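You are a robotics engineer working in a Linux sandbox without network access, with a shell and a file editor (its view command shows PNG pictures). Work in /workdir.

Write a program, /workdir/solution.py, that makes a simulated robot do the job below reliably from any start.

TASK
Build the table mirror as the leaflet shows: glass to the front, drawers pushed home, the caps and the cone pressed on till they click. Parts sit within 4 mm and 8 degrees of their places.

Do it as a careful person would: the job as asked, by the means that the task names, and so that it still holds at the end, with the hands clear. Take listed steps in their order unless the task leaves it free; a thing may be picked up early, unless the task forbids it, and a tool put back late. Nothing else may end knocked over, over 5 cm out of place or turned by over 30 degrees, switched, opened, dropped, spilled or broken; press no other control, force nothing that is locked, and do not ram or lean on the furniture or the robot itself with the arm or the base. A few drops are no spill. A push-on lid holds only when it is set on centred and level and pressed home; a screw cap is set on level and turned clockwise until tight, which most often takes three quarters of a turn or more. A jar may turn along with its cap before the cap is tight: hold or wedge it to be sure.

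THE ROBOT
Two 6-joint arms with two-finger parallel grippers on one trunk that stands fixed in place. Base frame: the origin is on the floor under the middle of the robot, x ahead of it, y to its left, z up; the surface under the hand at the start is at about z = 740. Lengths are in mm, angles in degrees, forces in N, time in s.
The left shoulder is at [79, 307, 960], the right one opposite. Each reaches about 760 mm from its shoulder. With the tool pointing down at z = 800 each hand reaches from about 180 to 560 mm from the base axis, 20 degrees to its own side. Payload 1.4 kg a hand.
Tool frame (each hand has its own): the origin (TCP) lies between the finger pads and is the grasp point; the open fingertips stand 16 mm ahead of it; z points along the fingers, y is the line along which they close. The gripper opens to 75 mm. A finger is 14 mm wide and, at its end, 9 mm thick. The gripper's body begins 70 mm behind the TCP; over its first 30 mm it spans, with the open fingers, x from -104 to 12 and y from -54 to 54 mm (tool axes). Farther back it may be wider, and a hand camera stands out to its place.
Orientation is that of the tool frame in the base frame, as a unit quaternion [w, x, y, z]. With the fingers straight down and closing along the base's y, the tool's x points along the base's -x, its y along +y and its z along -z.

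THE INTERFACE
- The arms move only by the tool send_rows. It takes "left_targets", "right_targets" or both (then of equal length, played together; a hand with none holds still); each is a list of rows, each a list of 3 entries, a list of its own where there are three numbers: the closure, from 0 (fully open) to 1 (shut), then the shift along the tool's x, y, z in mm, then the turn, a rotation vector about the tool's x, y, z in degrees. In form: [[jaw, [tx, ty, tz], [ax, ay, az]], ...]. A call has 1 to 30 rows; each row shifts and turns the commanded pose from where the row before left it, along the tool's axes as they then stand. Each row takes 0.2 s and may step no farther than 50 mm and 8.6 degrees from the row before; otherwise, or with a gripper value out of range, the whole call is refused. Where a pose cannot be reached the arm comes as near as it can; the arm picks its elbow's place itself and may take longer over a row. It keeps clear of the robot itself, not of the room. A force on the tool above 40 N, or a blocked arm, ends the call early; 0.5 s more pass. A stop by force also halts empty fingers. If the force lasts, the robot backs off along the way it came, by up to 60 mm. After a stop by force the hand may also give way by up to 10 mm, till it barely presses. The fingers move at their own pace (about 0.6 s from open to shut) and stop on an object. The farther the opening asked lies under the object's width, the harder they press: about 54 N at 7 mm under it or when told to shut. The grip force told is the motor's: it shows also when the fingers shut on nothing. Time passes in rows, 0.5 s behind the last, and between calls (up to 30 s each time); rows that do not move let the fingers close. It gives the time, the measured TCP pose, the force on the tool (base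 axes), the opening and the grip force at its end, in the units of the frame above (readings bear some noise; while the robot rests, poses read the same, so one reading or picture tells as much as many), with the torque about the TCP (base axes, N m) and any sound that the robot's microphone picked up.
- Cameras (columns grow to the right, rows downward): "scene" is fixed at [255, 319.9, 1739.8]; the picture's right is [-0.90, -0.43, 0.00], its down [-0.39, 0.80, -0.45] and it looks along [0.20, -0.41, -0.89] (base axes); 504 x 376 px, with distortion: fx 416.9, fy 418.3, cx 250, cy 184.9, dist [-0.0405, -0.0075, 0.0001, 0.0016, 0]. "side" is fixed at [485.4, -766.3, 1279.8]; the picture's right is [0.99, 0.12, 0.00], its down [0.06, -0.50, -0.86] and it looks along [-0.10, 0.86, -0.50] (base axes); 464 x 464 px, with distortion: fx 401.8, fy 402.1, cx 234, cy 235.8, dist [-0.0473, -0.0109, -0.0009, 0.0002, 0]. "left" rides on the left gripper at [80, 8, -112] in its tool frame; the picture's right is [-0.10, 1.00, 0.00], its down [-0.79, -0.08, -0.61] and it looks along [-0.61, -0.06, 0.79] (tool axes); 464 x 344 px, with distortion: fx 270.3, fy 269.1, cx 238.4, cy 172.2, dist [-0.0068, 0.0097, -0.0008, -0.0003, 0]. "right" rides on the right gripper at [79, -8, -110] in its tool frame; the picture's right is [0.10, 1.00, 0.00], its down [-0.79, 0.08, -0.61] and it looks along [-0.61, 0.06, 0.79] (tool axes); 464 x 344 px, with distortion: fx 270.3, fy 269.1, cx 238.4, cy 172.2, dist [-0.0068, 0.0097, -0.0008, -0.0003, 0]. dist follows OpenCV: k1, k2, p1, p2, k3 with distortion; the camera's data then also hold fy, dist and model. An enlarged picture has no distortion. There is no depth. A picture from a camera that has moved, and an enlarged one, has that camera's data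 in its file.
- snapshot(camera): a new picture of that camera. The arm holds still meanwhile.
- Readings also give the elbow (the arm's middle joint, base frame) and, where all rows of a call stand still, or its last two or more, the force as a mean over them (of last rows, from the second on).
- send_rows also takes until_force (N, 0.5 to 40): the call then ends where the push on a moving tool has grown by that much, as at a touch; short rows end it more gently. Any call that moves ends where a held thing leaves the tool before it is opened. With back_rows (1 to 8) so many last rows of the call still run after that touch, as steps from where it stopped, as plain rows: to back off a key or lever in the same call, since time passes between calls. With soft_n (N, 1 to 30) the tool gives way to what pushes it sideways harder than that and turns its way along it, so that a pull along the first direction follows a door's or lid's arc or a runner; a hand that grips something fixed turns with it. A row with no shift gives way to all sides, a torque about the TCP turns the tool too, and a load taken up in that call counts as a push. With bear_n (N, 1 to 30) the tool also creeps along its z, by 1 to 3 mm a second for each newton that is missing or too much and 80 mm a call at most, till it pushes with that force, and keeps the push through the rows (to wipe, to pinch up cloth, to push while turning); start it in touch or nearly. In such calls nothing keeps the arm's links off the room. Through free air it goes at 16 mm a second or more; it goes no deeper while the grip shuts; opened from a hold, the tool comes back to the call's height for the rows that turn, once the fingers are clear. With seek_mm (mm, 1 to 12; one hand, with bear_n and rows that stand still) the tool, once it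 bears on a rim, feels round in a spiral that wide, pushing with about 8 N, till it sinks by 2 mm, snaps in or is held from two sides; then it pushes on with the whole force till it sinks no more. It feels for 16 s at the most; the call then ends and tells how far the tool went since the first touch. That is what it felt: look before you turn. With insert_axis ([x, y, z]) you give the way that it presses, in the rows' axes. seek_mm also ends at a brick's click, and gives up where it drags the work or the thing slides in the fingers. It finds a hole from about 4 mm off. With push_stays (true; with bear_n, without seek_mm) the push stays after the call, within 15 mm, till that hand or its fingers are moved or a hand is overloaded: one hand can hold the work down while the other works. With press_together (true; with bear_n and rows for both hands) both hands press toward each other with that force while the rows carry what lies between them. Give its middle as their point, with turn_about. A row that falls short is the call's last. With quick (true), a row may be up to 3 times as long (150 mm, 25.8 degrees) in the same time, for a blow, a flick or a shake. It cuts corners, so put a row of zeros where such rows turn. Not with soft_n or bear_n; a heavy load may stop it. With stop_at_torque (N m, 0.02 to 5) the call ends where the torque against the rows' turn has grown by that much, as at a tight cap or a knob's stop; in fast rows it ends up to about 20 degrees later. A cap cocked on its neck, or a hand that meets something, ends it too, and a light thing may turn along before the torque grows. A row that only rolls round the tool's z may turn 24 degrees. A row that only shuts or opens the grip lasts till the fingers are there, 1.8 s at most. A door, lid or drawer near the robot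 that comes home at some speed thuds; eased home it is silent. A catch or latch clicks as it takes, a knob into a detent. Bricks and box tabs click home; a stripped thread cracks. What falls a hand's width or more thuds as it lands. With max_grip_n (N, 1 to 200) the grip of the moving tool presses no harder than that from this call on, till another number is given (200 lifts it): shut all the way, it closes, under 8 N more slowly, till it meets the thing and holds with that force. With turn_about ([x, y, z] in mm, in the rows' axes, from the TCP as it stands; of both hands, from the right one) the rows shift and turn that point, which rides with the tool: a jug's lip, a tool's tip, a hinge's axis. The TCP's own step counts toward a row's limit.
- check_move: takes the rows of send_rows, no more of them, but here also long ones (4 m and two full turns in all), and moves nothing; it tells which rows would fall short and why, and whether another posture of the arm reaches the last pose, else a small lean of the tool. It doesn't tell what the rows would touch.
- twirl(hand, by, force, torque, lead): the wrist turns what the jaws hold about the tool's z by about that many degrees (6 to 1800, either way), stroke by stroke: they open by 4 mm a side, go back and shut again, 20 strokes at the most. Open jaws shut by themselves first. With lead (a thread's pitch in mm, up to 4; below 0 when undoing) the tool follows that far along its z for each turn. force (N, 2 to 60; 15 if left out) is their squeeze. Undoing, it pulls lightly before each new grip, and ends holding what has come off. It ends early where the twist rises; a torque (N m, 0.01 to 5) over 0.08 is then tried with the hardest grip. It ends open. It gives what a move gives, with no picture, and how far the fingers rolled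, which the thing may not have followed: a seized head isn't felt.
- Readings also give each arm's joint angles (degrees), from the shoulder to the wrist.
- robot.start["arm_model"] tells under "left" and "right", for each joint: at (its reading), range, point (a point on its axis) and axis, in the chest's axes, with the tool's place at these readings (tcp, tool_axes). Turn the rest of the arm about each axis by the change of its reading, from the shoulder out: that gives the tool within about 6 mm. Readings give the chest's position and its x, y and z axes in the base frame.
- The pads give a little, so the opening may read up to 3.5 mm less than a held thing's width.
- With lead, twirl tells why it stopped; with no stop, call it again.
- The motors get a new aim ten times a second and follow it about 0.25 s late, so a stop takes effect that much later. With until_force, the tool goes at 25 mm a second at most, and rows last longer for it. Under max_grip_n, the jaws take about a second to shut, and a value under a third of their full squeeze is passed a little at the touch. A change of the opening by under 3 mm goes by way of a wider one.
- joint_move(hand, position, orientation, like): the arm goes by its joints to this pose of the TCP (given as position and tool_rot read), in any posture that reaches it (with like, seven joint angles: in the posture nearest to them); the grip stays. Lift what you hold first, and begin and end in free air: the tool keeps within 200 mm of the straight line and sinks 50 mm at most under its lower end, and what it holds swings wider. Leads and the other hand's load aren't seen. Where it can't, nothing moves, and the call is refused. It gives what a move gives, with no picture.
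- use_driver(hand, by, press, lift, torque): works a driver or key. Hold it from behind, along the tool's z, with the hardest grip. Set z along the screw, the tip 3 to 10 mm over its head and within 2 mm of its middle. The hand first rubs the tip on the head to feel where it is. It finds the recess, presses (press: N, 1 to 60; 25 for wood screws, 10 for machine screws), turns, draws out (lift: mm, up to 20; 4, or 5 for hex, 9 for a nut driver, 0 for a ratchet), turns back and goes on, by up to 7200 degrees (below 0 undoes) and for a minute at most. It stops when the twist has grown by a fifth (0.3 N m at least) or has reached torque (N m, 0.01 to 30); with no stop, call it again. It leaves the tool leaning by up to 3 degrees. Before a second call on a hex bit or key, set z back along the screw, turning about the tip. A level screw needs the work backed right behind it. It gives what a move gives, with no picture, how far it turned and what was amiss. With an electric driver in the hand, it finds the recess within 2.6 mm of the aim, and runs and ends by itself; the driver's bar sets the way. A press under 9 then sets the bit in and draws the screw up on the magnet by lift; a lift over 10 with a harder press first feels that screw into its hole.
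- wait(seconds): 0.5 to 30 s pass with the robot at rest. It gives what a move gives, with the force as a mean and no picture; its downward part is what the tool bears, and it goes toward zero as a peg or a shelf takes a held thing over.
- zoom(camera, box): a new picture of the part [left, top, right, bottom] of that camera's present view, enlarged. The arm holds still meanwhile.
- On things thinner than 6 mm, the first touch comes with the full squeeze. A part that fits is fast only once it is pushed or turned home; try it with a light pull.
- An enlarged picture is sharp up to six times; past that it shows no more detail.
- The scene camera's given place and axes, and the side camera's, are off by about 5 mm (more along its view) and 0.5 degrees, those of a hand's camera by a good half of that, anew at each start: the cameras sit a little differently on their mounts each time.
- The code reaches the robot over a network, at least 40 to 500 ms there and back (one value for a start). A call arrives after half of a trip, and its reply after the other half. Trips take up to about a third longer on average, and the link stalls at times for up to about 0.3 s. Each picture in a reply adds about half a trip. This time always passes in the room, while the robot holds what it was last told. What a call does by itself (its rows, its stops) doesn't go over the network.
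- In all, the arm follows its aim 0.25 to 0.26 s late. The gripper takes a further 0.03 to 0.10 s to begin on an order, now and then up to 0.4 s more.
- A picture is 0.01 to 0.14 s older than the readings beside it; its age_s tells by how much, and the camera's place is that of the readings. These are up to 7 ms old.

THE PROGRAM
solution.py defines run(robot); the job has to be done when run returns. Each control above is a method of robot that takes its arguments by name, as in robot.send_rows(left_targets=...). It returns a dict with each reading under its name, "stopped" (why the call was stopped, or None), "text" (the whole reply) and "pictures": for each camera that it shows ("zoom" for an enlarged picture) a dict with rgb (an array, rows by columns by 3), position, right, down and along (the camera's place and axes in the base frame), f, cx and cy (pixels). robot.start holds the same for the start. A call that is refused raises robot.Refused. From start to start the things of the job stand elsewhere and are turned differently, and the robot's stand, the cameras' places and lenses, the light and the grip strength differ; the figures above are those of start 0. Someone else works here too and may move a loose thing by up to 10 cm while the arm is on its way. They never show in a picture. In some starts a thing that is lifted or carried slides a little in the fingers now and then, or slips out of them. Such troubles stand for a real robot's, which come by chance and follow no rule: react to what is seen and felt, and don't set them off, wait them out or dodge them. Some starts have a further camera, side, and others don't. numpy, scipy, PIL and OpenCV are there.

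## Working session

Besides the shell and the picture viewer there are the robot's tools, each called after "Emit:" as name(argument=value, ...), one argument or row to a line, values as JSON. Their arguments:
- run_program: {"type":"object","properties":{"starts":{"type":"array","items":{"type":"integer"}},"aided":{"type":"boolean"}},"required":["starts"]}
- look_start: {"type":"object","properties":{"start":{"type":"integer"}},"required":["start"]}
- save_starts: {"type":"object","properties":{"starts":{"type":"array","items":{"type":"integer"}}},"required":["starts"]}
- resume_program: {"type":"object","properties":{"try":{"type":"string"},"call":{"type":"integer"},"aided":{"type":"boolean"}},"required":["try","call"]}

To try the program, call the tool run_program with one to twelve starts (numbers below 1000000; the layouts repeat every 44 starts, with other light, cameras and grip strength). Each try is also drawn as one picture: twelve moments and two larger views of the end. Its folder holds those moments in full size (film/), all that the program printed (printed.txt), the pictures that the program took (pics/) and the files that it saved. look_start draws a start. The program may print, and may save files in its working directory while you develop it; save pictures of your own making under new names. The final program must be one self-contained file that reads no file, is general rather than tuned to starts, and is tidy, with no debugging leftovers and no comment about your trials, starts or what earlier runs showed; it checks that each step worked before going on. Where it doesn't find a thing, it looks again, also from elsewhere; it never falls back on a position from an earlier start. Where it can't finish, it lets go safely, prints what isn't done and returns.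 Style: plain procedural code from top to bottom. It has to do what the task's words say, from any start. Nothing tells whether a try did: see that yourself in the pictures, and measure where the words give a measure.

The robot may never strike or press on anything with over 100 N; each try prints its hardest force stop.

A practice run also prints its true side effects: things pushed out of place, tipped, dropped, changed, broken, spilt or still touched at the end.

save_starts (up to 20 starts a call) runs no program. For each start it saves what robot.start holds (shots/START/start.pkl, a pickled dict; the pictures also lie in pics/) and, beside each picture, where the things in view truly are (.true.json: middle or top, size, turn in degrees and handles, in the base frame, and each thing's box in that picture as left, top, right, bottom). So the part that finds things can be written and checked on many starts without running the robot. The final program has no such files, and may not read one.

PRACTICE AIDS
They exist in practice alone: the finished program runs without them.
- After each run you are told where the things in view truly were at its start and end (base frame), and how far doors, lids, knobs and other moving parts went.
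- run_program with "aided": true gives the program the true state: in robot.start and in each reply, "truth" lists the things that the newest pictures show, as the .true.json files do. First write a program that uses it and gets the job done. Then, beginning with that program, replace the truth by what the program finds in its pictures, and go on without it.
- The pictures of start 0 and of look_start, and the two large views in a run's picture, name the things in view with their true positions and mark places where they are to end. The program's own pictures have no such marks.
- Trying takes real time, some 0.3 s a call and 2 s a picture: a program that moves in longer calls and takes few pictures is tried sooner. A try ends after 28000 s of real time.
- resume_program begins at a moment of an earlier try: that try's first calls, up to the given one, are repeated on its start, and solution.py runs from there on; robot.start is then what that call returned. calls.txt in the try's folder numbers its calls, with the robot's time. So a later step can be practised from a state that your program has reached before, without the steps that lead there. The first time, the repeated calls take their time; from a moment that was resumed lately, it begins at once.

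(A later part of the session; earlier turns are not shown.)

```bash
cd /workdir; cat src/debug.py | sed -n 1,216p | head -220
```

```text
# ================================================================ development only
import pickle as _pk, time as _time, os as _os, traceback as _tb, zlib as _zl
np.set_printoptions(precision=1, suppress=True, linewidth=220)
_D = {'n': 0, 'log': None, 'rec': None, 'truth': {}, 'looks': 0, 't0': _time.time(), 'views': [], 'depth': 0}


def _say(*a):
    if _D['log'] is None:
        _D['log'] = open('debug.txt', 'w')
    print(f"[{_D['n']}]", *a, file=_D['log'], flush=True)


def _truth_of(name):
    key = {'chest': 'chest', 'mirror': 'round', 'drawer': name.split()[0] + ' mini', 'post': 'mirror post', 'cap': 'post cap',
           'dish': 'dish', 'cone': 'cone', 'stand': 'stand', 'board': 'board'}[kind_of(name)]
    return [t for t in _D.get('last', []) if key in t['name']]


def _rel(name, T):
    """estimate and truth in the chest's frame"""
    if 'chest' not in PLACE and HELD.get('name') != 'chest':
        return ''
    C = PLACE.get('chest', T)
    mid = lambda n, X: apply(X, (0, 0, 37) if n == 'chest' else shape_of(n)['middle'])
    est = mid(name, T)
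    if name == 'chest':
        tr = _truth_of(name)
        return f"est {est} y{yaw_of(T):.1f} t{tilt_of(T):.1f}" + (f" true {tr[0]['centre']} y{tr[0]['yaw']} t{tr[0]['tilt']}" if tr else '')
    out = f"inchest {apply(inv(C), T[:3, 3])} r{rotvec(inv(C) @ T)}"
    tc, tr = _truth_of('chest'), _truth_of(name)
    if tc and tr:
        off = np.array(tc[0]['centre']) - mid('chest', C)
        t = min(tr, key=lambda t: np.linalg.norm(t['centre'] - off - est))
        out += f" err {(est + off - t['centre']) @ C[:3, :3]} ttilt {t.get('tilt')}"
    return out


_command = command
def command(control, **kw):
    if not _os.environ.get('REPLAY'):
        with open('states.pkl', 'ab') as f:
            _pk.dump((_D['n'], {k: v for k, v in JOB.items() if k not in ('robot', 'now', 'views', 'screens')}, ARM, HELD, SEATED, PLACE, DOUBT, DONE, UNSURE), f)
    _D['n'] += 1
    r = _command(control, **kw)
    if _D['rec'] is None:
        _D['rec'] = open('replies.pkl', 'wb') if not _os.environ.get('REPLAY') else False
        if _D['rec']:
            _pk.dump(JOB['robot'].start, _D['rec'])
    if _D['rec']:
        slim = dict(r, pictures={c: dict(p, rgb=cv2.imencode('.png', p['rgb'])[1]) for c, p in r.get('pictures', {}).items()})
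        _pk.dump((control, kw, slim), _D['rec']); _D['rec'].flush()
    if r.get('truth'):
        _D['last'] = r['truth']
    if control in ('send_rows', 'wait'):
        h = 'left' if 'left_targets' in kw else 'right'
        rows = kw.get(h + '_targets', [])
        opts = {k: v for k, v in kw.items() if 'targets' not in k}
        extra = {k: v for k, v in r.items() if not k.startswith(('left', 'right', 'chest')) and k not in ('text', 'clock', 'pictures', 'truth') and v}
        net = np.sum([row[1] for row in rows], axis=0) @ read_pose(h)[:3, :3].T if rows else 0
        _say(f"  {h[0]} {len(rows)} d{net} {opts or ''} p{np.array(r[h + '_position'])} F{np.array(r[h + '_force'])} gap {r[h + '_finger_gap']} {extra or ''}")
    return r


_take_view = take_view
def take_view(camera, box=None):
    v = _take_view(camera, box)
    _D['views'].append(v)
    return v


def _overlay(view, things, others, text=''):
    im = view['rgb'][..., ::-1].copy()
    if things:
        pts, _, _, owner = outline(view, things, others, 5)
        for p in project(view, pts)[0]:
            cv2.circle(im, (int(p[0] * 16), int(p[1] * 16)), 8, (0, 255, 255), -1, cv2.LINE_AA, 4)
    cv2.putText(im, text, (3, 14), 0, 0.45, (255, 255, 255), 1)
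    return im


_match_room = match_room
def match_room(*a):
    _D['fit'] = _match_room(*a)
    return _D['fit']


_locate = locate
def locate(*a, **k):
    r = _locate(*a, **k)
    _D.setdefault('loc', []).append(f"{r['score']:.2f}({r['share']:.2f},{r['colour']:.2f},{r['amount']:.0f})")
    return r


_look = look
def look(hand, name='board', *a, **k):
    _D['views'], _D['loc'], _D['fit'] = [], [], None
    before, was, held = tool_pose(hand), dict(PLACE), HELD.get('T')
    t = _time.time()
    verdict = _look(hand, name, *a, **k)
    T, fit = tool_pose(hand), _D['fit']
    _say(f"LOOK {hand[0]} {name} {verdict} fix {as_vector(T @ inv(before), T[:3, 3])[:3]}"
         + (f" m {fit['matched']:.0f}/{fit['amount'].sum():.0f}" if fit else ''), *_D['loc'])
    if name != 'board' and verdict == 'found':
        d = as_vector(PLACE[name] @ inv(was[name]), middle_of(*thing(name)))
        _say(f"   {name} moved{' MUCH' if abs(d).max() > 2 else ''} {d} {_rel(name, PLACE[name])}")
    if HELD.get('hand') == hand:
        d = as_vector(HELD['T'] @ inv(held), np.zeros(3))
        _say(f"   held {HELD['name']} slid{' MUCH' if abs(d).max() > 2.5 else ''} {d} {_rel(HELD['name'], T @ HELD['T'])}")
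    ims = [_overlay(v, [thing(n) for n in PLACE] + load_of(hand, T), [p + (1.0,) for h in SIDE for p in gripper_at(tool_pose(h), read_gap(h))],
                    f"{_D['n']} {name}") for v in JOB['views']]
    _os.makedirs('dbg', exist_ok=True)
    cv2.imwrite(f"dbg/{_D['n']:04d}.jpg", np.hstack([im[:344] if len(im) >= 344 else np.pad(im, ((0, 344 - len(im)), (0, 0), (0, 0))) for im in ims]), [1, 90])
    return verdict


_look_across = look_across
def look_across(hand, near):
    _D['views'], _D['loc'] = [], []
    before = held_pose()
    _look_across(hand, near)
    d = as_vector(held_pose() @ inv(before), near.mean(axis=0)).reshape(2, 3) @ PLACE['chest'][:3, :3]
    _say(f"ACROSS {hand[0]}", *_D['loc'], f"held {HELD['name']} by {d.ravel()} {_rel(HELD['name'], held_pose())}")
    h = HELD['hand']
    cv2.imwrite(f"dbg/{_D['n']:04d}.jpg", _overlay(_D['views'][0], [thing(n) for n in PLACE] + load_of(h, tool_pose(h)),
                [p + (1.0,) for h in SIDE for p in gripper_at(tool_pose(h), read_gap(h))], f"{_D['n']} across"), [1, 90])


_measure = measure
def measure(name, *a):
    _D['loc'] = []
    at, score, plain = _measure(name, *a)
    _say('MEASURE', name, plain, *_D['loc'], 'NONE' if score < FOUND else
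         f"off {middle_of(shape_of(name), at) - middle_of(shape_of(name), seat_near(name, at))} " + _rel(name, PLACE['chest'] @ at))
    return at, score, plain


_push = push
def push(hand, *a, **k):
    lag = _push(hand, *a, **k)
    _say('   lag', lag @ PLACE['chest'][:3, :3] if 'chest' in PLACE else lag)
    return lag


_went_in = went_in
def went_in(name, *a):
    r = _went_in(name, *a)
    _say('WENT_IN' if r else 'STUCK', name, JOB['heard'].split())
    return r


_take_stock = take_stock
def take_stock(view, names):
    _D['loc'] = []
    r = _take_stock(view, names)
    _say('STOCK missing', [n for n in names if n not in PLACE], '; '.join(f"{n} {_rel(n, PLACE[n])}" for n in PLACE if n == 'chest'))
    _os.makedirs('dbg', exist_ok=True)
    cv2.imwrite(f"dbg/{_D['n']:04d}s.jpg", _overlay(view, [thing(n) for n in PLACE], []), [1, 90])
    return r


_seek = seek
def seek(views, name, *a):
    _D['loc'] = []
    _seek(views, name, *a)
    _say('SEEK', name, len(views), *_D['loc'], f"at {middle_of(*thing(name))} up {PLACE[name][:3, 2]} t{tilt_of(PLACE[name]):.0f} true "
         + str([(t['centre'], t['tilt']) for t in _truth_of(name)]) if name in PLACE else 'NONE')
    if len(views) > 1 or 'told' in views[0] and views[0].get('shaded'):
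        cv2.imwrite(f"dbg/{_D['n']:04d}e.jpg", np.hstack([_overlay(v, [thing(name)] if name in PLACE else [], [], name) for v in views]), [1, 90])


def _traced(name):
    inner = globals()[name]
    def outer(*a, **k):
        _say(name.upper(), *[x for x in a if isinstance(x, str)],
             *[f"{x['hand']} pitch {x['way']['pitch']} w {x['way']['width']} cost {x['cost']:.1f}"
               for x in a if isinstance(x, dict) and 'way' in x], f"t={_time.time() - _D['t0']:.0f}")
        try:
            return inner(*a, **k)
        except Trouble as e:
            if not getattr(e, 'said', False):
                _say('TROUBLE', e); e.said = True
            raise
    globals()[name] = outer


for _n in ('survey', 'calibrate', 'take', 'approach', 'line_up', 'let_go', 'put_down', 'set_chest', 'push_home', 'bring', 'recover', 'inspect', 'centre_mirror', 'next_step', 'examine'):
    if _n in globals():
        _traced(_n)

def restore(robot, run_dir, n):
    """state of an earlier try after its call n"""
    with open(f'/workdir/runs/{run_dir}/states.pkl', 'rb') as f:
        while True:
            st = _pk.load(f)
            if st[0] == n:
                break
    for store, saved in zip((JOB, ARM, HELD, SEATED, PLACE, DOUBT, DONE, UNSURE), st[1:]):
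        store.clear()
        store.update(saved)
    JOB.update(robot=robot, now=robot.start, heard='', troubles=0); JOB.setdefault('drops', {}); JOB.setdefault('tight', []); JOB.setdefault('casts', {})
    _D['n'] = n
    cv2.setNumThreads(1)
    if 'left_position' not in robot.start:
        command('wait', seconds=0.5)


_run = run
def run(robot):
    try:
        if _os.path.exists('/workdir/hook.py'):
            exec(open('/workdir/hook.py').read(), globals())
        _run(robot)
    except Exception:
        _say(_tb.format_exc())
        print('CRASH', _tb.format_exc().splitlines()[-1])
    _say(f"END t={_time.time() - _D['t0']:.0f} cpu={_time.process_time():.0f}")
```

```bash
cd /workdir; grep -n "cap" runs/035_start34/debug.txt | cut -c1-220 | tail -90
```

```text
748:[495] ACROSS l 0.72(0.74,0.96,116) 0.65(0.75,0.81,25) held cap 2 by [-0.1  0.   0.1 -0.   0.  -0. ] inchest [ 75.4  25.4 172.7] r[ -1.1  -0.3 164.7]
754:[499]    held cap 2 slid [ 0.2  0.1 -0.2  0.   0.4 -0. ] inchest [ 74.5  26.7 164.6] r[ -1.1  -0.2 164.6]
755:[500] ACROSS l 0.79(0.81,0.97,107) 0.55(0.74,0.63,17) held cap 2 by [ 0.1  0.3  1.  -0.1 -0.  -0. ] inchest [ 74.7  27.  165.6] r[ -1.1  -0.  164.6]
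760:[502] WENT_IN cap 2 ['snap']
768:[507] MEASURE cap 2 True 0.75(0.81,0.89,159) off [ 0.7 -0.2  1.3] inchest [ 74.7  26.3 151.6] r[  0.5   0.4 165. ]
770:[507] BRING cap 1 t=1128
771:[507] TAKE cap 1 left pitch 22 w 26.6 cost 0.4 t=1129
776:[513] LOOK l cap 1 found fix [-1.6  0.6 -2.5] m 595/705 0.83(0.87,0.93,34)
777:[513]    cap 1 moved [ 0.1  0.1  0.5  0.  -0.   0. ] inchest [191.9 103.8   0.3] r[  0.1   0.6 141.8]
779:[515] LOOK l cap 1 found fix [-0.2 -0.6  0.8] m 391/447
780:[515]    cap 1 moved [-0.   0.   0.1  0.  -0.   0. ] inchest [191.9 103.8   0.3] r[  0.1   0.6 141.8]
791:[522]    held cap 1 slid [ 0.3 -0.1  0.3  0.   0.1  0. ] inchest [-70.3  16.7 218.9] r[  0.3  -0.3 150.9]
798:[526]    held cap 1 slid [-0.5  0.   0.   0.   0.2 -0. ] inchest [-73.8  25.9 171.1] r[ -0.6   0.7 150. ]
799:[527] ACROSS r 0.83(0.87,0.93,97) 0.56(0.88,0.48,28) held cap 1 by [-0.4  0.3 -0.5 -0.1 -0.  -0. ] inchest [-74.2  26.2 170.7] r[ -0.7   0.8 150. ]
805:[531]    held cap 1 slid [-0.1  0.1  0.1 -0.   0.4  0. ] inchest [-74.   26.3 163.5] r[ -0.6   0.5 149.7]
806:[532] ACROSS r 0.80(0.83,0.95,100) 0.63(0.88,0.59,19) held cap 1 by [ 0.4 -0.3  0.8  0.  -0.1 -0. ] inchest [-73.6  26.  164.3] r[ -0.7   0.4 149.7]
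817:[537] STUCK cap 1 []
824:[541]    held cap 1 slid [ 0. -0. -0.  0.  0.  0.] inchest [-74.8  27.3 170.3] r[  0.7  -0.3 149.7]
825:[542] ACROSS r 0.80(0.84,0.93,106) 0.32(0.67,0.26,28) held cap 1 by [-0. -0.  0.  0.  0.  0.] inchest [-74.8  27.3 170.3] r[  0.7  -0.3 149.7]
831:[546]    held cap 1 slid MUCH [-5.8 -0.1  2.7  0.8 28.6  0. ] inchest [-70.9  26.5 165.7] r[-37.6   8.7 145.7]
832:[547] ACROSS r 0.82(0.84,0.96,112) 0.58(0.69,0.76,17) held cap 1 by [ 0.9 -0.6  1.  -0.  -0.1 -0. ] inchest [-70.   25.9 166.7] r[-37.7   8.8 145.6]
839:[552]    held cap 1 slid [-0.2 -0.2  0.1 -0.1  0.2  0.2] inchest [-73.8  26.7 163.7] r[ -0.9  -0.1 149.9]
840:[553] ACROSS r 0.82(0.85,0.95,100) 0.67(0.79,0.79,13) held cap 1 by [-0.6  0.3  0.2 -0.  -0.1  0. ] inchest [-74.4  27.1 163.9] r[ -1.   -0.1 149.9]
843:[554] STUCK cap 1 []
850:[558]    held cap 1 slid [ 0.2  0.   0.3 -0.1 -0.1  0.2] inchest [-73.   27.  166.3] r[  0.6   0.6 150. ]
851:[559] ACROSS r 0.78(0.81,0.96,107) 0.67(0.82,0.75,12) held cap 1 by [-0.2  0.1  0.2 -0.  -0.1 -0. ] inchest [-73.2  27.1 166.5] r[  0.5   0.6 150. ]
857:[563]    held cap 1 slid [ 0.1 -0.   0.2 -0.1  0.1  0.2] inchest [-71.8  24.7 167.9] r[  0.1   0.9 150.1]
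858:[564] ACROSS r 0.78(0.80,0.96,114) 0.51(0.82,0.46,14) held cap 1 by [-0.7  0.5 -0.1  0.   0.   0. ] inchest [-72.5  25.2 167.8] r[  0.2   0.8 150.1]
869:[569] STUCK cap 1 []
876:[573]    held cap 1 slid [-0.   0.1  0.  -0.1 -0.1  0.2] inchest [-73.2  25.5 167.5] r[  0.2  -0.3 150.2]
877:[574] ACROSS r 0.80(0.82,0.96,112) 0.54(0.79,0.54,17) held cap 1 by [-0.3  0.2 -0.   0.1  0.1  0. ] inchest [-73.5  25.7 167.5] r[  0.3  -0.4 150.2]
883:[578]    held cap 1 slid [-0.   0.  -0.  -0.1 -0.2  0.1] inchest [-74.4  27.2 165.7] r[  0.6   0.5 149.7]
884:[579] ACROSS r 0.77(0.80,0.95,110) 0.55(0.78,0.57,15) held cap 1 by [ 0.2 -0.2  0.3  0.  -0.   0. ] inchest [-74.2  27.  166. ] r[  0.5   0.5 149.7]
890:[583]    held cap 1 slid [ 0.3 -0.1  0.1 -0.1 -0.1  0.1] inchest [-75.4  26.9 164.1] r[ -0.2  -0.  149.7]
891:[584] ACROSS r 0.82(0.84,0.96,105) 0.57(0.68,0.77,13) held cap 1 by [ 0.6 -0.5  0.7 -0.  -0.2 -0. ] inchest [-74.9  26.5 164.8] r[ -0.4  -0.  149.7]
897:[588]    held cap 1 slid [ 0.5 -0.2  0.4 -0.   0.1  0.1] inchest [-75.5  27.4 164.4] r[ -0.5   0.2 150.1]
898:[589] ACROSS r 0.79(0.82,0.95,108) 0.43(0.69,0.47,19) held cap 1 by [-1.3  0.8  0.   0.1 -0.   0. ] inchest [-76.9  28.2 164.4] r[ -0.5   0.1 150.2]
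909:[594] STUCK cap 1 []
916:[598]    held cap 1 slid [ 0.3  0.1 -0.  -0.1 -0.3  0.1] inchest [-75.2  27.  165. ] r[  0.7  -0.4 150.5]
917:[599] ACROSS r 0.78(0.79,0.97,104) 0.62(0.79,0.70,15) held cap 1 by [ 0.3 -0.3  0.6  0.  -0.1 -0. ] inchest [-74.9  26.7 165.7] r[  0.6  -0.4 150.5]
923:[603]    held cap 1 slid [ 0.6 -0.2  0.2 -0.  -0.   0.1] inchest [-73.6  24.7 164.5] r[  0.4   0.6 149.8]
924:[604] ACROSS r 0.73(0.74,0.98,110) 0.60(0.72,0.76,12) held cap 1 by [ 0.  -0.1  0.8  0.1 -0.2  0. ] inchest [-73.6  24.6 165.3] r[  0.3   0.5 149.8]
930:[608]    held cap 1 slid [ 0.7 -0.2  0.4 -0.  -0.   0.1] inchest [-74.4  25.5 164.2] r[ -0.2   0.1 149.8]
931:[609] ACROSS r 0.73(0.75,0.97,108) 0.57(0.70,0.74,14) held cap 1 by [-0.2 -0.   0.8  0.1 -0.2 -0. ] inchest [-74.6  25.4 165. ] r[ -0.4  -0.1 149.8]
942:[614] STUCK cap 1 []
949:[618]    held cap 1 slid [ 0.7 -0.1  0.4 -0.1 -0.1  0.1] inchest [-74.9  26.2 165.8] r[  0.4   0.3 150.1]
950:[619] ACROSS r 0.74(0.75,0.97,110) 0.56(0.66,0.79,16) held cap 1 by [-0.1 -0.1  0.7  0.  -0.2  0. ] inchest [-75.   26.2 166.5] r[  0.2   0.2 150.1]
956:[623]    held cap 1 slid [ 0.6 -0.1  0.3 -0.  -0.1  0.1] inchest [-73.5  26.4 165.5] r[  0.2   0.4 150. ]
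957:[624] ACROSS r 0.75(0.77,0.96,113) 0.49(0.70,0.57,16) held cap 1 by [-0.5  0.1  0.8  0.1 -0.2  0. ] inchest [-74.   26.5 166.3] r[  0.    0.2 150. ]
963:[628]    held cap 1 slid [ 0.8 -0.1  0.4 -0.  -0.1  0.1] inchest [-73.9  27.3 164.8] r[  0.3  -0.2 149.9]
964:[629] ACROSS r 0.76(0.77,0.97,109) 0.47(0.60,0.70,15) held cap 1 by [-0.  -0.1  0.8  0.  -0.2  0. ] inchest [-73.9  27.2 165.6] r[  0.1  -0.3 149.9]
967:[630] STUCK cap 1 []
974:[634]    held cap 1 slid [ 0.6 -0.1  0.5 -0.   0.1  0.1] inchest [-73.7  28.5 166.4] r[ -0.4   0.2 150. ]
975:[635] ACROSS r 0.79(0.80,0.97,114) 0.55(0.73,0.65,16) held cap 1 by [-0.3  0.1  0.3  0.  -0.1  0. ] inchest [-74.1  28.7 166.6] r[ -0.5   0.2 150. ]
981:[639]    held cap 1 slid [ 0.3 -0.1  0.1 -0.1 -0.1  0.1] inchest [-71.1  24.  165.4] r[  0.   -0.2 150.1]
982:[640] ACROSS r 0.78(0.81,0.95,107) 0.34(0.68,0.28,13) held cap 1 by [-0.2  0.1  0.   0.  -0.  -0. ] inchest [-71.3  24.1 165.5] r[  0.   -0.2 150.1]
985:[641] STUCK cap 1 []
992:[645]    held cap 1 slid [ 0.1  0.  -0.  -0.1 -0.2  0.1] inchest [-69.7  24.9 167.8] r[  0.7  -0.1 150. ]
993:[646] ACROSS r 0.74(0.75,0.97,112) 0.39(0.72,0.35,13) held cap 1 by [ 0.3 -0.2  0.3  0.1 -0.  -0. ] inchest [-69.3  24.6 168.1] r[  0.7  -0.2 150. ]
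999:[650]    held cap 1 slid [ 0.2 -0.1  0.1 -0.  -0.1  0.1] inchest [-76.3  28.6 164.7] r[ -0.2   0.4 149.8]
1000:[651] ACROSS r 0.78(0.79,0.98,108) 0.52(0.57,0.87,13) held cap 1 by [ 0.9 -0.7  0.9 -0.  -0.2 -0. ] inchest [-75.4  27.9 165.5] r[ -0.4   0.3 149.8]
1006:[655]    held cap 1 slid [ 0.5 -0.2  0.5 -0.   0.3  0.1] inchest [-77.   28.4 163.4] r[ -0.5   0.2 149.7]
1007:[656] ACROSS r 0.78(0.80,0.96,104) 0.40(0.45,0.84,13) held cap 1 by [ 0.1 -0.2  0.5 -0.  -0.1  0. ] inchest [-76.9  28.2 164. ] r[ -0.7   0.2 149.7]
1010:[657] STUCK cap 1 []
1017:[661]    held cap 1 slid [ 0.4  0.   0.4 -0.   0.2  0. ] inchest [   3.5 -120.3   72.8] r[  0.   -0.4 155.8]
1021:[664]    held cap 1 slid [ 0.  -0.  -0.1 -0.1 -0.2  0.1] inchest [   5.3 -118.6   26.8] r[  0.   -0.3 155.5]
1028:[670] LOOK l cap 1 found fix [ 0.5  0.9 -0.5] m 952/1216 0.60(0.64,0.90,32)
1029:[670]    cap 1 moved [-0.9 -1.3  0.4  0.1 -0.  -0. ] inchest [   7.2 -118.4    1. ] r[  0.1   0.1 155.3]
1030:[670] TROUBLE the cap 1 does not go into its seat
1040:[680] BRING cap 1 t=1506
1041:[680] TAKE cap 1 left pitch 22 w 26.6 cost 0.4 t=1506
1043:[683] LOOK l cap 1 found fix [-0.9 -1.1 -0.5] m 494/658 0.74(0.85,0.81,33)
1044:[683]    cap 1 moved [-0.3 -0.6  0.4  0.   0.1  0. ] inchest [   6.7 -118.     1.3] r[  0.1   0.2 155.2]
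1046:[685] LOOK l cap 1 found fix [-0.2 -0.9  0.5] m 329/481
1047:[685]    cap 1 moved [ 0.2 -0.1 -0.   0.   0.   0. ] inchest [   6.6 -117.8    1.3] r[  0.1   0.2 155.2]
1058:[692]    held cap 1 slid [-1.3 -0.1  1.8  0.3 -1.4 -0. ] inchest [-69.6  20.7 215.6] r[  2.1  -1.1 150.2]
1065:[696]    held cap 1 slid [-0.4  0.  -0.2 -0.   0.3  0. ] inchest [-71.8  25.6 173.3] r[ -1.    0.5 149.8]
1066:[697] ACROSS r 0.80(0.84,0.93,122) 0.57(0.75,0.66,27) held cap 1 by [ 0.4 -0.3  0.3  0.   0.1  0. ] inchest [-71.4  25.3 173.6] r[ -0.9   0.5 149.8]
1072:[701]    held cap 1 slid [-0.1 -0.1 -0.1  0.   0.   0. ] inchest [-74.   25.9 162.7] r[ -0.5   0.2 149.8]
1073:[702] ACROSS r 0.82(0.86,0.93,112) 0.49(0.69,0.59,15) held cap 1 by [ 0.3 -0.2 -0.1 -0.   0.1  0. ] inchest [-73.7  25.7 162.6] r[ -0.5   0.3 149.8]
1078:[704] WENT_IN cap 1 ['snap']
1086:[709] MEASURE cap 1 True 0.71(0.78,0.87,154) off [-1.7  0.5  1.2] inchest [-75.8  26.9 151.5] r[ -0.5   0.4 150. ]
1101:[713] MEASURE cap 1 False 0.00(0.00,0.00,0) NONE
1102:[713] MEASURE cap 2 False 0.00(0.00,0.00,0) NONE
1109:[716] MEASURE cap 1 True 0.63(0.75,0.77,49) off [-0.7  1.1  1.4] inchest [-74.8  27.6 151.7] r[  0.1   0.3 150. ]
1110:[716] MEASURE cap 2 True 0.50(0.60,0.76,53) off [0.6 0.1 2.1] inchest [ 74.7  26.6 152.4] r[ -0.1  -0.1 165. ]
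1160:[747] MEASURE cap 1 False 0.00(0.00,0.00,0) NONE
1161:[747] MEASURE cap 2 False 0.00(0.00,0.00,0) NONE
1166:[750] MEASURE cap 1 False 0.49(0.64,0.66,14) off [0.8 0.3 1.4] inchest [-73.3  26.8 151.7] r[ -0.1   0.1 150. ]
1167:[750] MEASURE cap 2 True 0.62(0.74,0.77,48) off [ 0.8 -0.3  2.7] inchest [ 75.   26.3 153. ] r[ -1.   -1.2 165. ]
```

```bash
cd /workdir; sed -n 800,870p runs/035_start34/debug.txt | cut -c1-200; sed -n 1,138p src/parts.py
```

```text
[528]   l 4 d[-0.1 -0.1 -6.3]  p[535.   93.7 935. ] F[ 2.  -0.9 -0.3] gap 26.1 
[529] LOOK r chest found fix [ 0.  -0.1  0. ] m 316/443 0.55(0.69,0.71,338)
[529]    chest moved [-0.4  0.1  0.   0.   0.   0. ] est [466.   79.8 785. ] y-142.1 t0.0
[531] LOOK l chest found fix [ 0.6 -0.9  1.4] m 452/630 0.63(0.79,0.71,119) 0.66(0.83,0.71,118)
[531]    chest moved [0.1 0.1 0.  0.  0.  0. ] est [466.2  79.9 785. ] y-142.1 t0.0
[531]    held cap 1 slid [-0.1  0.1  0.1 -0.   0.4  0. ] inchest [-74.   26.3 163.5] r[ -0.6   0.5 149.7]
[532] ACROSS r 0.80(0.83,0.95,100) 0.63(0.88,0.59,19) held cap 1 by [ 0.4 -0.3  0.8  0.  -0.1 -0. ] inchest [-73.6  26.  164.3] r[ -0.7   0.4 149.7]
[533]   l 25 d[  0.8  -0.3 -11.9]  p[538.8  93.  928.3] F[-3.   0.9  5.3] gap 26.1 
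[533]    lag [ 2.2 -2.5 -5. ]
[534]   l 2 d[ 0.2 -0.1 -5.5]  p[540.3  92.4 926.5] F[ 0.8 -0.3 11.1] gap 25.9 
[534]    lag [ 3.  -3.9 -8.6]
[535]   l 1 d[ 0.1 -0.  -2. ]  p[541.1  93.4 925.5] F[ 0.1 -0.7 12.4] gap 26.2 
[535]    lag [ 4.2 -3.6 -9.6]
[536]   l 1 d[ 0.1 -0.  -2. ]  p[540.8  93.9 923.2] F[-1.   0.8  8. ] gap 26.2 
[536]    lag [ 4.3 -3.  -9.3]
[537]   l 1 d[ 0.1 -0.  -2. ]  p[540.6  93.1 920.2] F[ 0.5 -0.3 10.9] gap 25.8 
[537]    lag [ 3.6 -3.5 -8.3]
[537] STUCK cap 1 []
[538]   l 8 d[-0.4  0.2 28.5]  p[536.4  94.3 940.3] F[-2.8  1.3 -1.8] gap 25.8 
[538] LINE_UP t=1204
[539] LOOK r chest found fix [ 0.  -0.1  0. ] m 319/447 0.54(0.68,0.70,345)
[539]    chest moved [-0.2  0.   0.   0.   0.  -0. ] est [465.9  79.9 785. ] y-142.1 t0.0
[541] LOOK l chest found fix [ 0.2 -0.6  0.8] m 495/698 0.30(0.37,0.72,93) 0.30(0.35,0.81,148)
[541]    chest moved [ 0.4  0.2  0.   0.   0.  -0. ] est [466.3  80.1 785. ] y-142.1 t0.0
[541]    held cap 1 slid [ 0. -0. -0.  0.  0.  0.] inchest [-74.8  27.3 170.3] r[  0.7  -0.3 149.7]
[542] ACROSS r 0.80(0.84,0.93,106) 0.32(0.67,0.26,28) held cap 1 by [-0. -0.  0.  0.  0.  0.] inchest [-74.8  27.3 170.3] r[  0.7  -0.3 149.7]
[543]   l 3 d[-0.9  0.1 -6. ]  p[535.5  93.5 934.7] F[-2.5  0.5 -1.7] gap 25.8 
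[544] LOOK r chest found fix [ 0. -0.  0.] m 316/446 0.54(0.68,0.70,344)
[544]    chest moved [-0.3 -0.2  0.   0.   0.  -0. ] est [466.   79.9 785. ] y-142.1 t0.0
[546] LOOK l chest found fix [-0.2 -0.3 -0. ] m 457/632 0.32(0.44,0.63,112) 0.63(0.82,0.68,97)
[546]    chest moved [0.4 0.2 0.  0.  0.  0. ] est [466.4  80.1 785. ] y-142.1 t0.0
[546]    held cap 1 slid MUCH [-5.8 -0.1  2.7  0.8 28.6  0. ] inchest [-70.9  26.5 165.7] r[-37.6   8.7 145.7]
[547] ACROSS r 0.82(0.84,0.96,112) 0.58(0.69,0.76,17) held cap 1 by [ 0.9 -0.6  1.  -0.  -0.1 -0. ] inchest [-70.   25.9 166.7] r[-37.7   8.8 145.6]
[548]   l 30 d[-4.1  0.4  1.4]  p[530.1  93.5 934.1] F[ 1.6 -0.4  0.3] gap 25.8 
[549]   l 11 d[-1.1  0.2 -4.3]  p[531.1  93.6 932. ] F[-0.4  0.6  1.2] gap 25.8 
[550] LOOK r chest found fix [-0.  0. -0.] m 308/446 0.53(0.67,0.70,342)
[550]    chest moved [-0.3 -0.3  0.   0.   0.  -0.1] est [466.2  79.8 785. ] y-142.2 t0.0
[552] LOOK l chest found fix [-0.9 -0.   0.1] m 421/560 0.64(0.89,0.59,67) 0.69(0.96,0.60,68)
[552]    chest moved [ 0.1 -0.3  0.   0.   0.   0.1] est [466.2  79.5 785. ] y-142.0 t0.0
[552]    held cap 1 slid [-0.2 -0.2  0.1 -0.1  0.2  0.2] inchest [-73.8  26.7 163.7] r[ -0.9  -0.1 149.9]
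[553] ACROSS r 0.82(0.85,0.95,100) 0.67(0.79,0.79,13) held cap 1 by [-0.6  0.3  0.2 -0.  -0.1  0. ] inchest [-74.4  27.1 163.9] r[ -1.   -0.1 149.9]
[554]   l 25 d[ -0.3  -0.  -11.7]  p[534.   91.4 926.7] F[-3.   1.5  3.6] gap 25.8 
[554]    lag [ 1.4 -4.2 -6.2]
[554] STUCK cap 1 []
[555]   l 5 d[-0.1 -0.  17. ]  p[530.3  93.9 935. ] F[ 0.1 -0.2 -1.7] gap 25.8 
[555] LINE_UP t=1249
[556] LOOK r chest found fix [-0. -0.  0.] m 312/451 0.53(0.66,0.71,349)
[556]    chest moved [-0.2 -0.1  0.   0.   0.  -0.1] est [466.   79.4 785. ] y-142.1 t0.0
[558] LOOK l chest found fix [-0.8 -0.8 -0.5] m 424/572 0.65(0.90,0.60,64) 0.31(0.36,0.81,112)
[558]    chest moved [0.2 0.4 0.  0.  0.  0.3] est [466.2  79.8 785. ] y-141.8 t0.0
[558]    held cap 1 slid [ 0.2  0.   0.3 -0.1 -0.1  0.2] inchest [-73.   27.  166.3] r[  0.6   0.6 150. ]
[559] ACROSS r 0.78(0.81,0.96,107) 0.67(0.82,0.75,12) held cap 1 by [-0.2  0.1  0.2 -0.  -0.1 -0. ] inchest [-73.2  27.1 166.5] r[  0.5   0.6 150. ]
[560]   l 4 d[-1.6  0.9 -2.1]  p[527.8  94.7 936.6] F[-0.6 -0.2  0.9] gap 25.8 
[561] LOOK r chest found fix [-0.  0.  0.] m 309/449 0.52(0.66,0.70,349)
[561]    chest moved [-0.2 -0.3  0.   0.   0.  -0.3] est [466.   79.5 785. ] y-142.1 t0.0
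[563] LOOK l chest found fix [-0.2 -0.1  0.1] m 412/566 0.66(0.93,0.58,65) 0.37(0.43,0.81,116)
[563]    chest moved [0.1 0.1 0.  0.  0.  0.2] est [466.1  79.6 785. ] y-141.9 t0.0
[563]    held cap 1 slid [ 0.1 -0.   0.2 -0.1  0.1  0.2] inchest [-71.8  24.7 167.9] r[  0.1   0.9 150.1]
[564] ACROSS r 0.78(0.80,0.96,114) 0.51(0.82,0.46,14) held cap 1 by [-0.7  0.5 -0.1  0.   0.   0. ] inchest [-72.5  25.2 167.8] r[  0.2   0.8 150.1]
[565]   l 26 d[  0.5  -0.6 -15.3]  p[531.7  92.1 926.6] F[-0.1 -1.2  4. ] gap 25.8 
[565]    lag [ 1.5 -4.4 -4.9]
[566]   l 2 d[ 0.2 -0.2 -5.5]  p[534.7  91.6 925.6] F[-3.2 -0.3  6.9] gap 25.8 
[566]    lag [ 3.5 -6.7 -9.2]
[567]   l 1 d[ 0.1 -0.1 -2. ]  p[535.5  91.4 925.5] F[-2.6  0.7  8. ] gap 25.8 
[567]    lag [  4.   -7.4 -11.1]
[568]   l 1 d[ 0.1 -0.1 -2. ]  p[537.   91.6 925.1] F[-3.7  0.9  8.8] gap 25.8 
[568]    lag [  5.3  -8.2 -12.6]
[569]   l 1 d[ 0.1 -0.1 -2. ]  p[537.9  90.4 925.1] F[-3.6  0.5  9.9] gap 25.8 
[569]    lag [  5.3  -9.7 -14.5]
[569] STUCK cap 1 []
[570]   l 8 d[-0.1  0.4 28.5]  p[528.9  94.4 936.8] F[ 2.5 -1.9  0.1] gap 25.8 
from shape import *


# ---------------------------------------------------------------- the parts and the gripper
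# Each part's origin is the middle of its foot (a drawer's: of its front's foot; the mirror's: its centre),
# with x to the right and y to the back as seen from its front.

TABLE_Z, FELT_Z = 740.0, 748.0
UP, FRONT = np.array([0, 0, 1.0]), np.array([0, -1.0, 0])
CHEST_TOP, BAY_FLOOR, BAY_PITCH, BAY_SUNK = 52.3, 12.1, 64.0, 4.0
SOCKETS, RING, PEG = [(-74.1, 26.5), (74.1, 26.5)], (-40.1, -18.8), (50.1, -21.7)
POST_HEIGHT, FORK_DEPTH, TAB_HALF, CAP_DEPTH, DRAWER_LENGTH = 107.0, 32.0, 10.4, 9.0, 90.0
DRAWERS = {'green drawer': -BAY_PITCH, 'pink drawer': 0.0, 'purple drawer': BAY_PITCH}


def square(at, half, zs):
    return box((at[0] - half, at[0] + half), (at[1] - half, at[1] + half), zs)


def chest_shape():
    solids = [(box((-98, 98), (-50, 50), (9, CHEST_TOP)), 'white'),
              (turned([(3.8, CHEST_TOP), (3.8, CHEST_TOP + 7.2)], PEG, 12), 'white')]
    solids += [(square(at, 11.2, (CHEST_TOP, 74.2)), 'gold') for at in SOCKETS]
    lines = [(quad((x - 30.15, x + 30.15), (-50,), (11.9, 49.6)), FRONT) for x in DRAWERS.values()]
    lines += [(square(at, 8.5, (74.2,))[[0, 1, 3, 2]], UP) for at in SOCKETS]
    outward = circle(1, 0, n=32)
    for radius, facing in ((25.2, outward), (22.9, -outward)):
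        lines += [(circle(radius, CHEST_TOP + 4, RING, 32), UP), (circle(radius, CHEST_TOP, RING, 32), facing)]
    return dict(make_shape(solids, lines), feet=9.0)


def drawer_shape(colour):
    tray = np.vstack([box((-28.9, 28.9), (3, 87), (0, 31.2)), box((-28, 28), (DRAWER_LENGTH,), (2.5, 31.2))])
    return make_shape([(box((-29, 29), (0, 3), (0, 34)), colour), (tray, colour),
                       (along_y(turned([(6.5, -13), (6.5, -6.7)], n=16), 17), 'gold'),
                       (along_y(turned([(3.4, -6.7), (3.4, 0)], n=12), 17), 'gold')],
                      [(quad((-26, 26), (3.3, DRAWER_LENGTH - 3), (31.2,)), UP), (box((-29, 29), (0,), (3,)), FRONT)],
                      skin_step=4)


def post_shape():
    fork = POST_HEIGHT - FORK_DEPTH
    tines = [np.vstack([box((-6.9, 6.9), (s * 3.1, s * 6.9), (fork, POST_HEIGHT - 3)),
                        box((-6.9, 6.9), (s * 5.7, s * 6.9), (POST_HEIGHT,))]) for s in (-1, 1)]
    return make_shape([(p, 'gold') for p in [square((0, 0), 6.9, (0, fork))] + tines], step=1.0, skin_step=3)


def mirror_shape():
    tabs = [(box((s * 55, s * 80.5), (-2.35, 2.35), (-TAB_HALF, TAB_HALF)), 'rose') for s in (-1, 1)]
    shape = make_shape([(along_y(turned([(56.6, -4.9), (56.6, 4.9)], n=48)), 'rose')] + tabs,
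                       [(along_y(circle(51.1, -4.9, n=48)), FRONT)], skin_step=3)
    glass = (shape['skin'][:, 1] < -4.8) & (np.hypot(shape['skin'][:, 0], shape['skin'][:, 2]) < 52)
    shape['skin_colour'][glass] = ''
    return shape


def stand_shape():
    solids = [(box((-83.7, 83.7), (-62, 62), (0, 3.5)), 'white')]
    for s in (-1, 1):
        xs = (s * 74.2 - 7.8, s * 74.2 + 7.8)
        solids += [(square((s * 40, -45), 13, (3.5, 21.6)), 'wood'), (box(xs, (32.2, 57.8), (3.5, 52)), 'wood'),
                   (box(xs, (32.2, 40.9), (52, 66)), 'wood'), (box(xs, (49.1, 57.8), (52, 66)), 'wood')]
    return make_shape(solids, [(square((s * 40, -45), 9, (21.6,))[[0, 1, 3, 2]], UP) for s in (-1, 1)])


def finger_shape(side):
    """A finger whose pad lies in y = 0; only its outline is trusted."""
    rings = [box((a, b), (0, side * y), (z,)) for z, a, b, y in (
        (14.6, -2.5, 5, 2.8), (12, -6.9, 7, 2.8), (-4, -19.5, 7.7, 4.4), (-24, -31.4, 8.6, 9.6), (-48, -48, 10, 18.9),
        (-68, -66, 11, 21))]
    heel = box((-102, 11), (0, side * 21), (-68, -52))
    shape = make_shape([(np.vstack(pair), 'black') for pair in zip(rings, rings[1:])] + [(heel, '')], step=1.0)
    shape['sharp'][:] = False
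    return edges_beyond(shape, 2, -44)


def finger_hull(side):
    """The space that a finger keeps for itself: it touches things as if its hollow back were filled."""
    return make_shape([(np.vstack([box((-8, 7), (0, side * 8), (15,)), box((-100, 11), (0, side * 21), (-68, -57))]), '')],
                      step=4, skin_step=30)


def all_shapes():
    shapes = {name: drawer_shape(name.split()[0]) for name in DRAWERS}
    shapes.update(
        chest=chest_shape(), post=post_shape(), mirror=mirror_shape(), stand=stand_shape(),
        board=make_shape([(box((-296.8, 296.8), (-146.8, 146.8), (-0.1, 0)), 'felt')], step=3, skin_step=15),
        cap=make_shape([(turned([(13.2, 0), (13.4, 12), (11.4, 17.5), (8.3, 20.2), (2, 22)]), 'white')], step=1, skin_step=2),
        cone=make_shape([(turned([(11.9, 0), (11.95, 8.8), (2.2, 49.2)]), 'yellow')], step=1, skin_step=2),
        dish=make_shape([(turned([(22.05, 0.1), (22.05, 15.8)], n=32), 'blue')], [(circle(19, 15.8, n=32), UP)], 1, 3),
        palm=make_shape([(box((-104, 9), (-54, 54), (-100, -68)), ''), (square((-44, 0), 30, (-205, -100)), '')],
                        step=5, skin_step=30),
        bracket=make_shape([(box((-14, 85), (-14, 14), (-132, -120)), '')], step=5, skin_step=30),
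        camera=make_shape([(square((0, 0), 13, (-26, 0)), '')], step=5),
        fingers=(finger_shape(1), finger_shape(-1)), hulls=(finger_hull(1), finger_hull(-1)),
        ledge=edges_beyond(make_shape([(box((0, 162.5), (-430, 430), (800, 860)), '')], step=4, skin_step=500), 0, 162),
        trunk=make_shape([(box((-150, 160), (-430, 430), (800, 860)), '')]
                         + [(turned([(48, 860), (48, 1010)], (60, y), 12), '') for y in (-300, 300)], step=200, skin_step=500))
    return shapes


SHAPES = all_shapes()


ROUND = ('dish', 'cone', 'cap')
SEATS = {'cone': [pose(PEG + (CHEST_TOP,))], 'dish': [pose(RING + (CHEST_TOP,))],
         'post': [pose(at + (CHEST_TOP,)) for at in SOCKETS],
         'mirror': [pose((0, SOCKETS[0][1], CHEST_TOP + POST_HEIGHT - FORK_DEPTH + TAB_HALF))],
         'cap': [pose(at + (CHEST_TOP + POST_HEIGHT - CAP_DEPTH,)) for at in SOCKETS],
         **{name: [pose((x, BAY_SUNK - 50, BAY_FLOOR))] for name, x in DRAWERS.items()}}
ABOUT = pose(turn=(0, 0, 180))
STAND_SEATS = {'mirror': [pose((0, 45, 64))], 'post': [pose((x, -45, 3.5)) for x in (-40, 40)]}
TOPS = {'chest': CHEST_TOP, 'stand': 3.5}     # what a part may fall on
# colour, width and height of the patch that gives a thing away
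PATCHES = {'chest': ('white', 100, 45), 'stand': ('white', 110, 4), 'drawer': (None, 60, 18), 'dish': ('blue', 40, 9),
           'cone': ('yellow', 22, 18), 'cap': ('white', 24, 13), 'post': ('gold', 50, 10), 'mirror': ('rose', 120, 10)}
# the turns from upright in which a part may lie after a fall
FALLEN = {'drawer': [(0, 90, 0), (0, -90, 0), (180, 0, 0), (-90, 0, 0)], 'dish': [(90, 0, 0), (180, 0, 0)],
          'cone': [(103.5, 0, 0)], 'cap': [(90, 0, 0)], 'post': [(90, 0, 0), (0, 90, 0)], 'mirror': [(90, 0, 0), (-90, 0, 0)]}


def kind_of(name):
    return name.rstrip(' 12').split()[-1]


def shape_of(name):
    return SHAPES[name.rstrip(' 12')]


def seats_of(name):
    """Where on the chest a part belongs."""
    return SEATS[name.rstrip(' 12')]


def gripper_at(T, gap, fingers='fingers'):
    """The two fingers and the palm as (shape, pose)."""
    return [(SHAPES[fingers][0], T @ pose((0, gap / 2, 0))), (SHAPES[fingers][1], T @ pose((0, -gap / 2, 0))),
            (SHAPES['palm'], T)]
```

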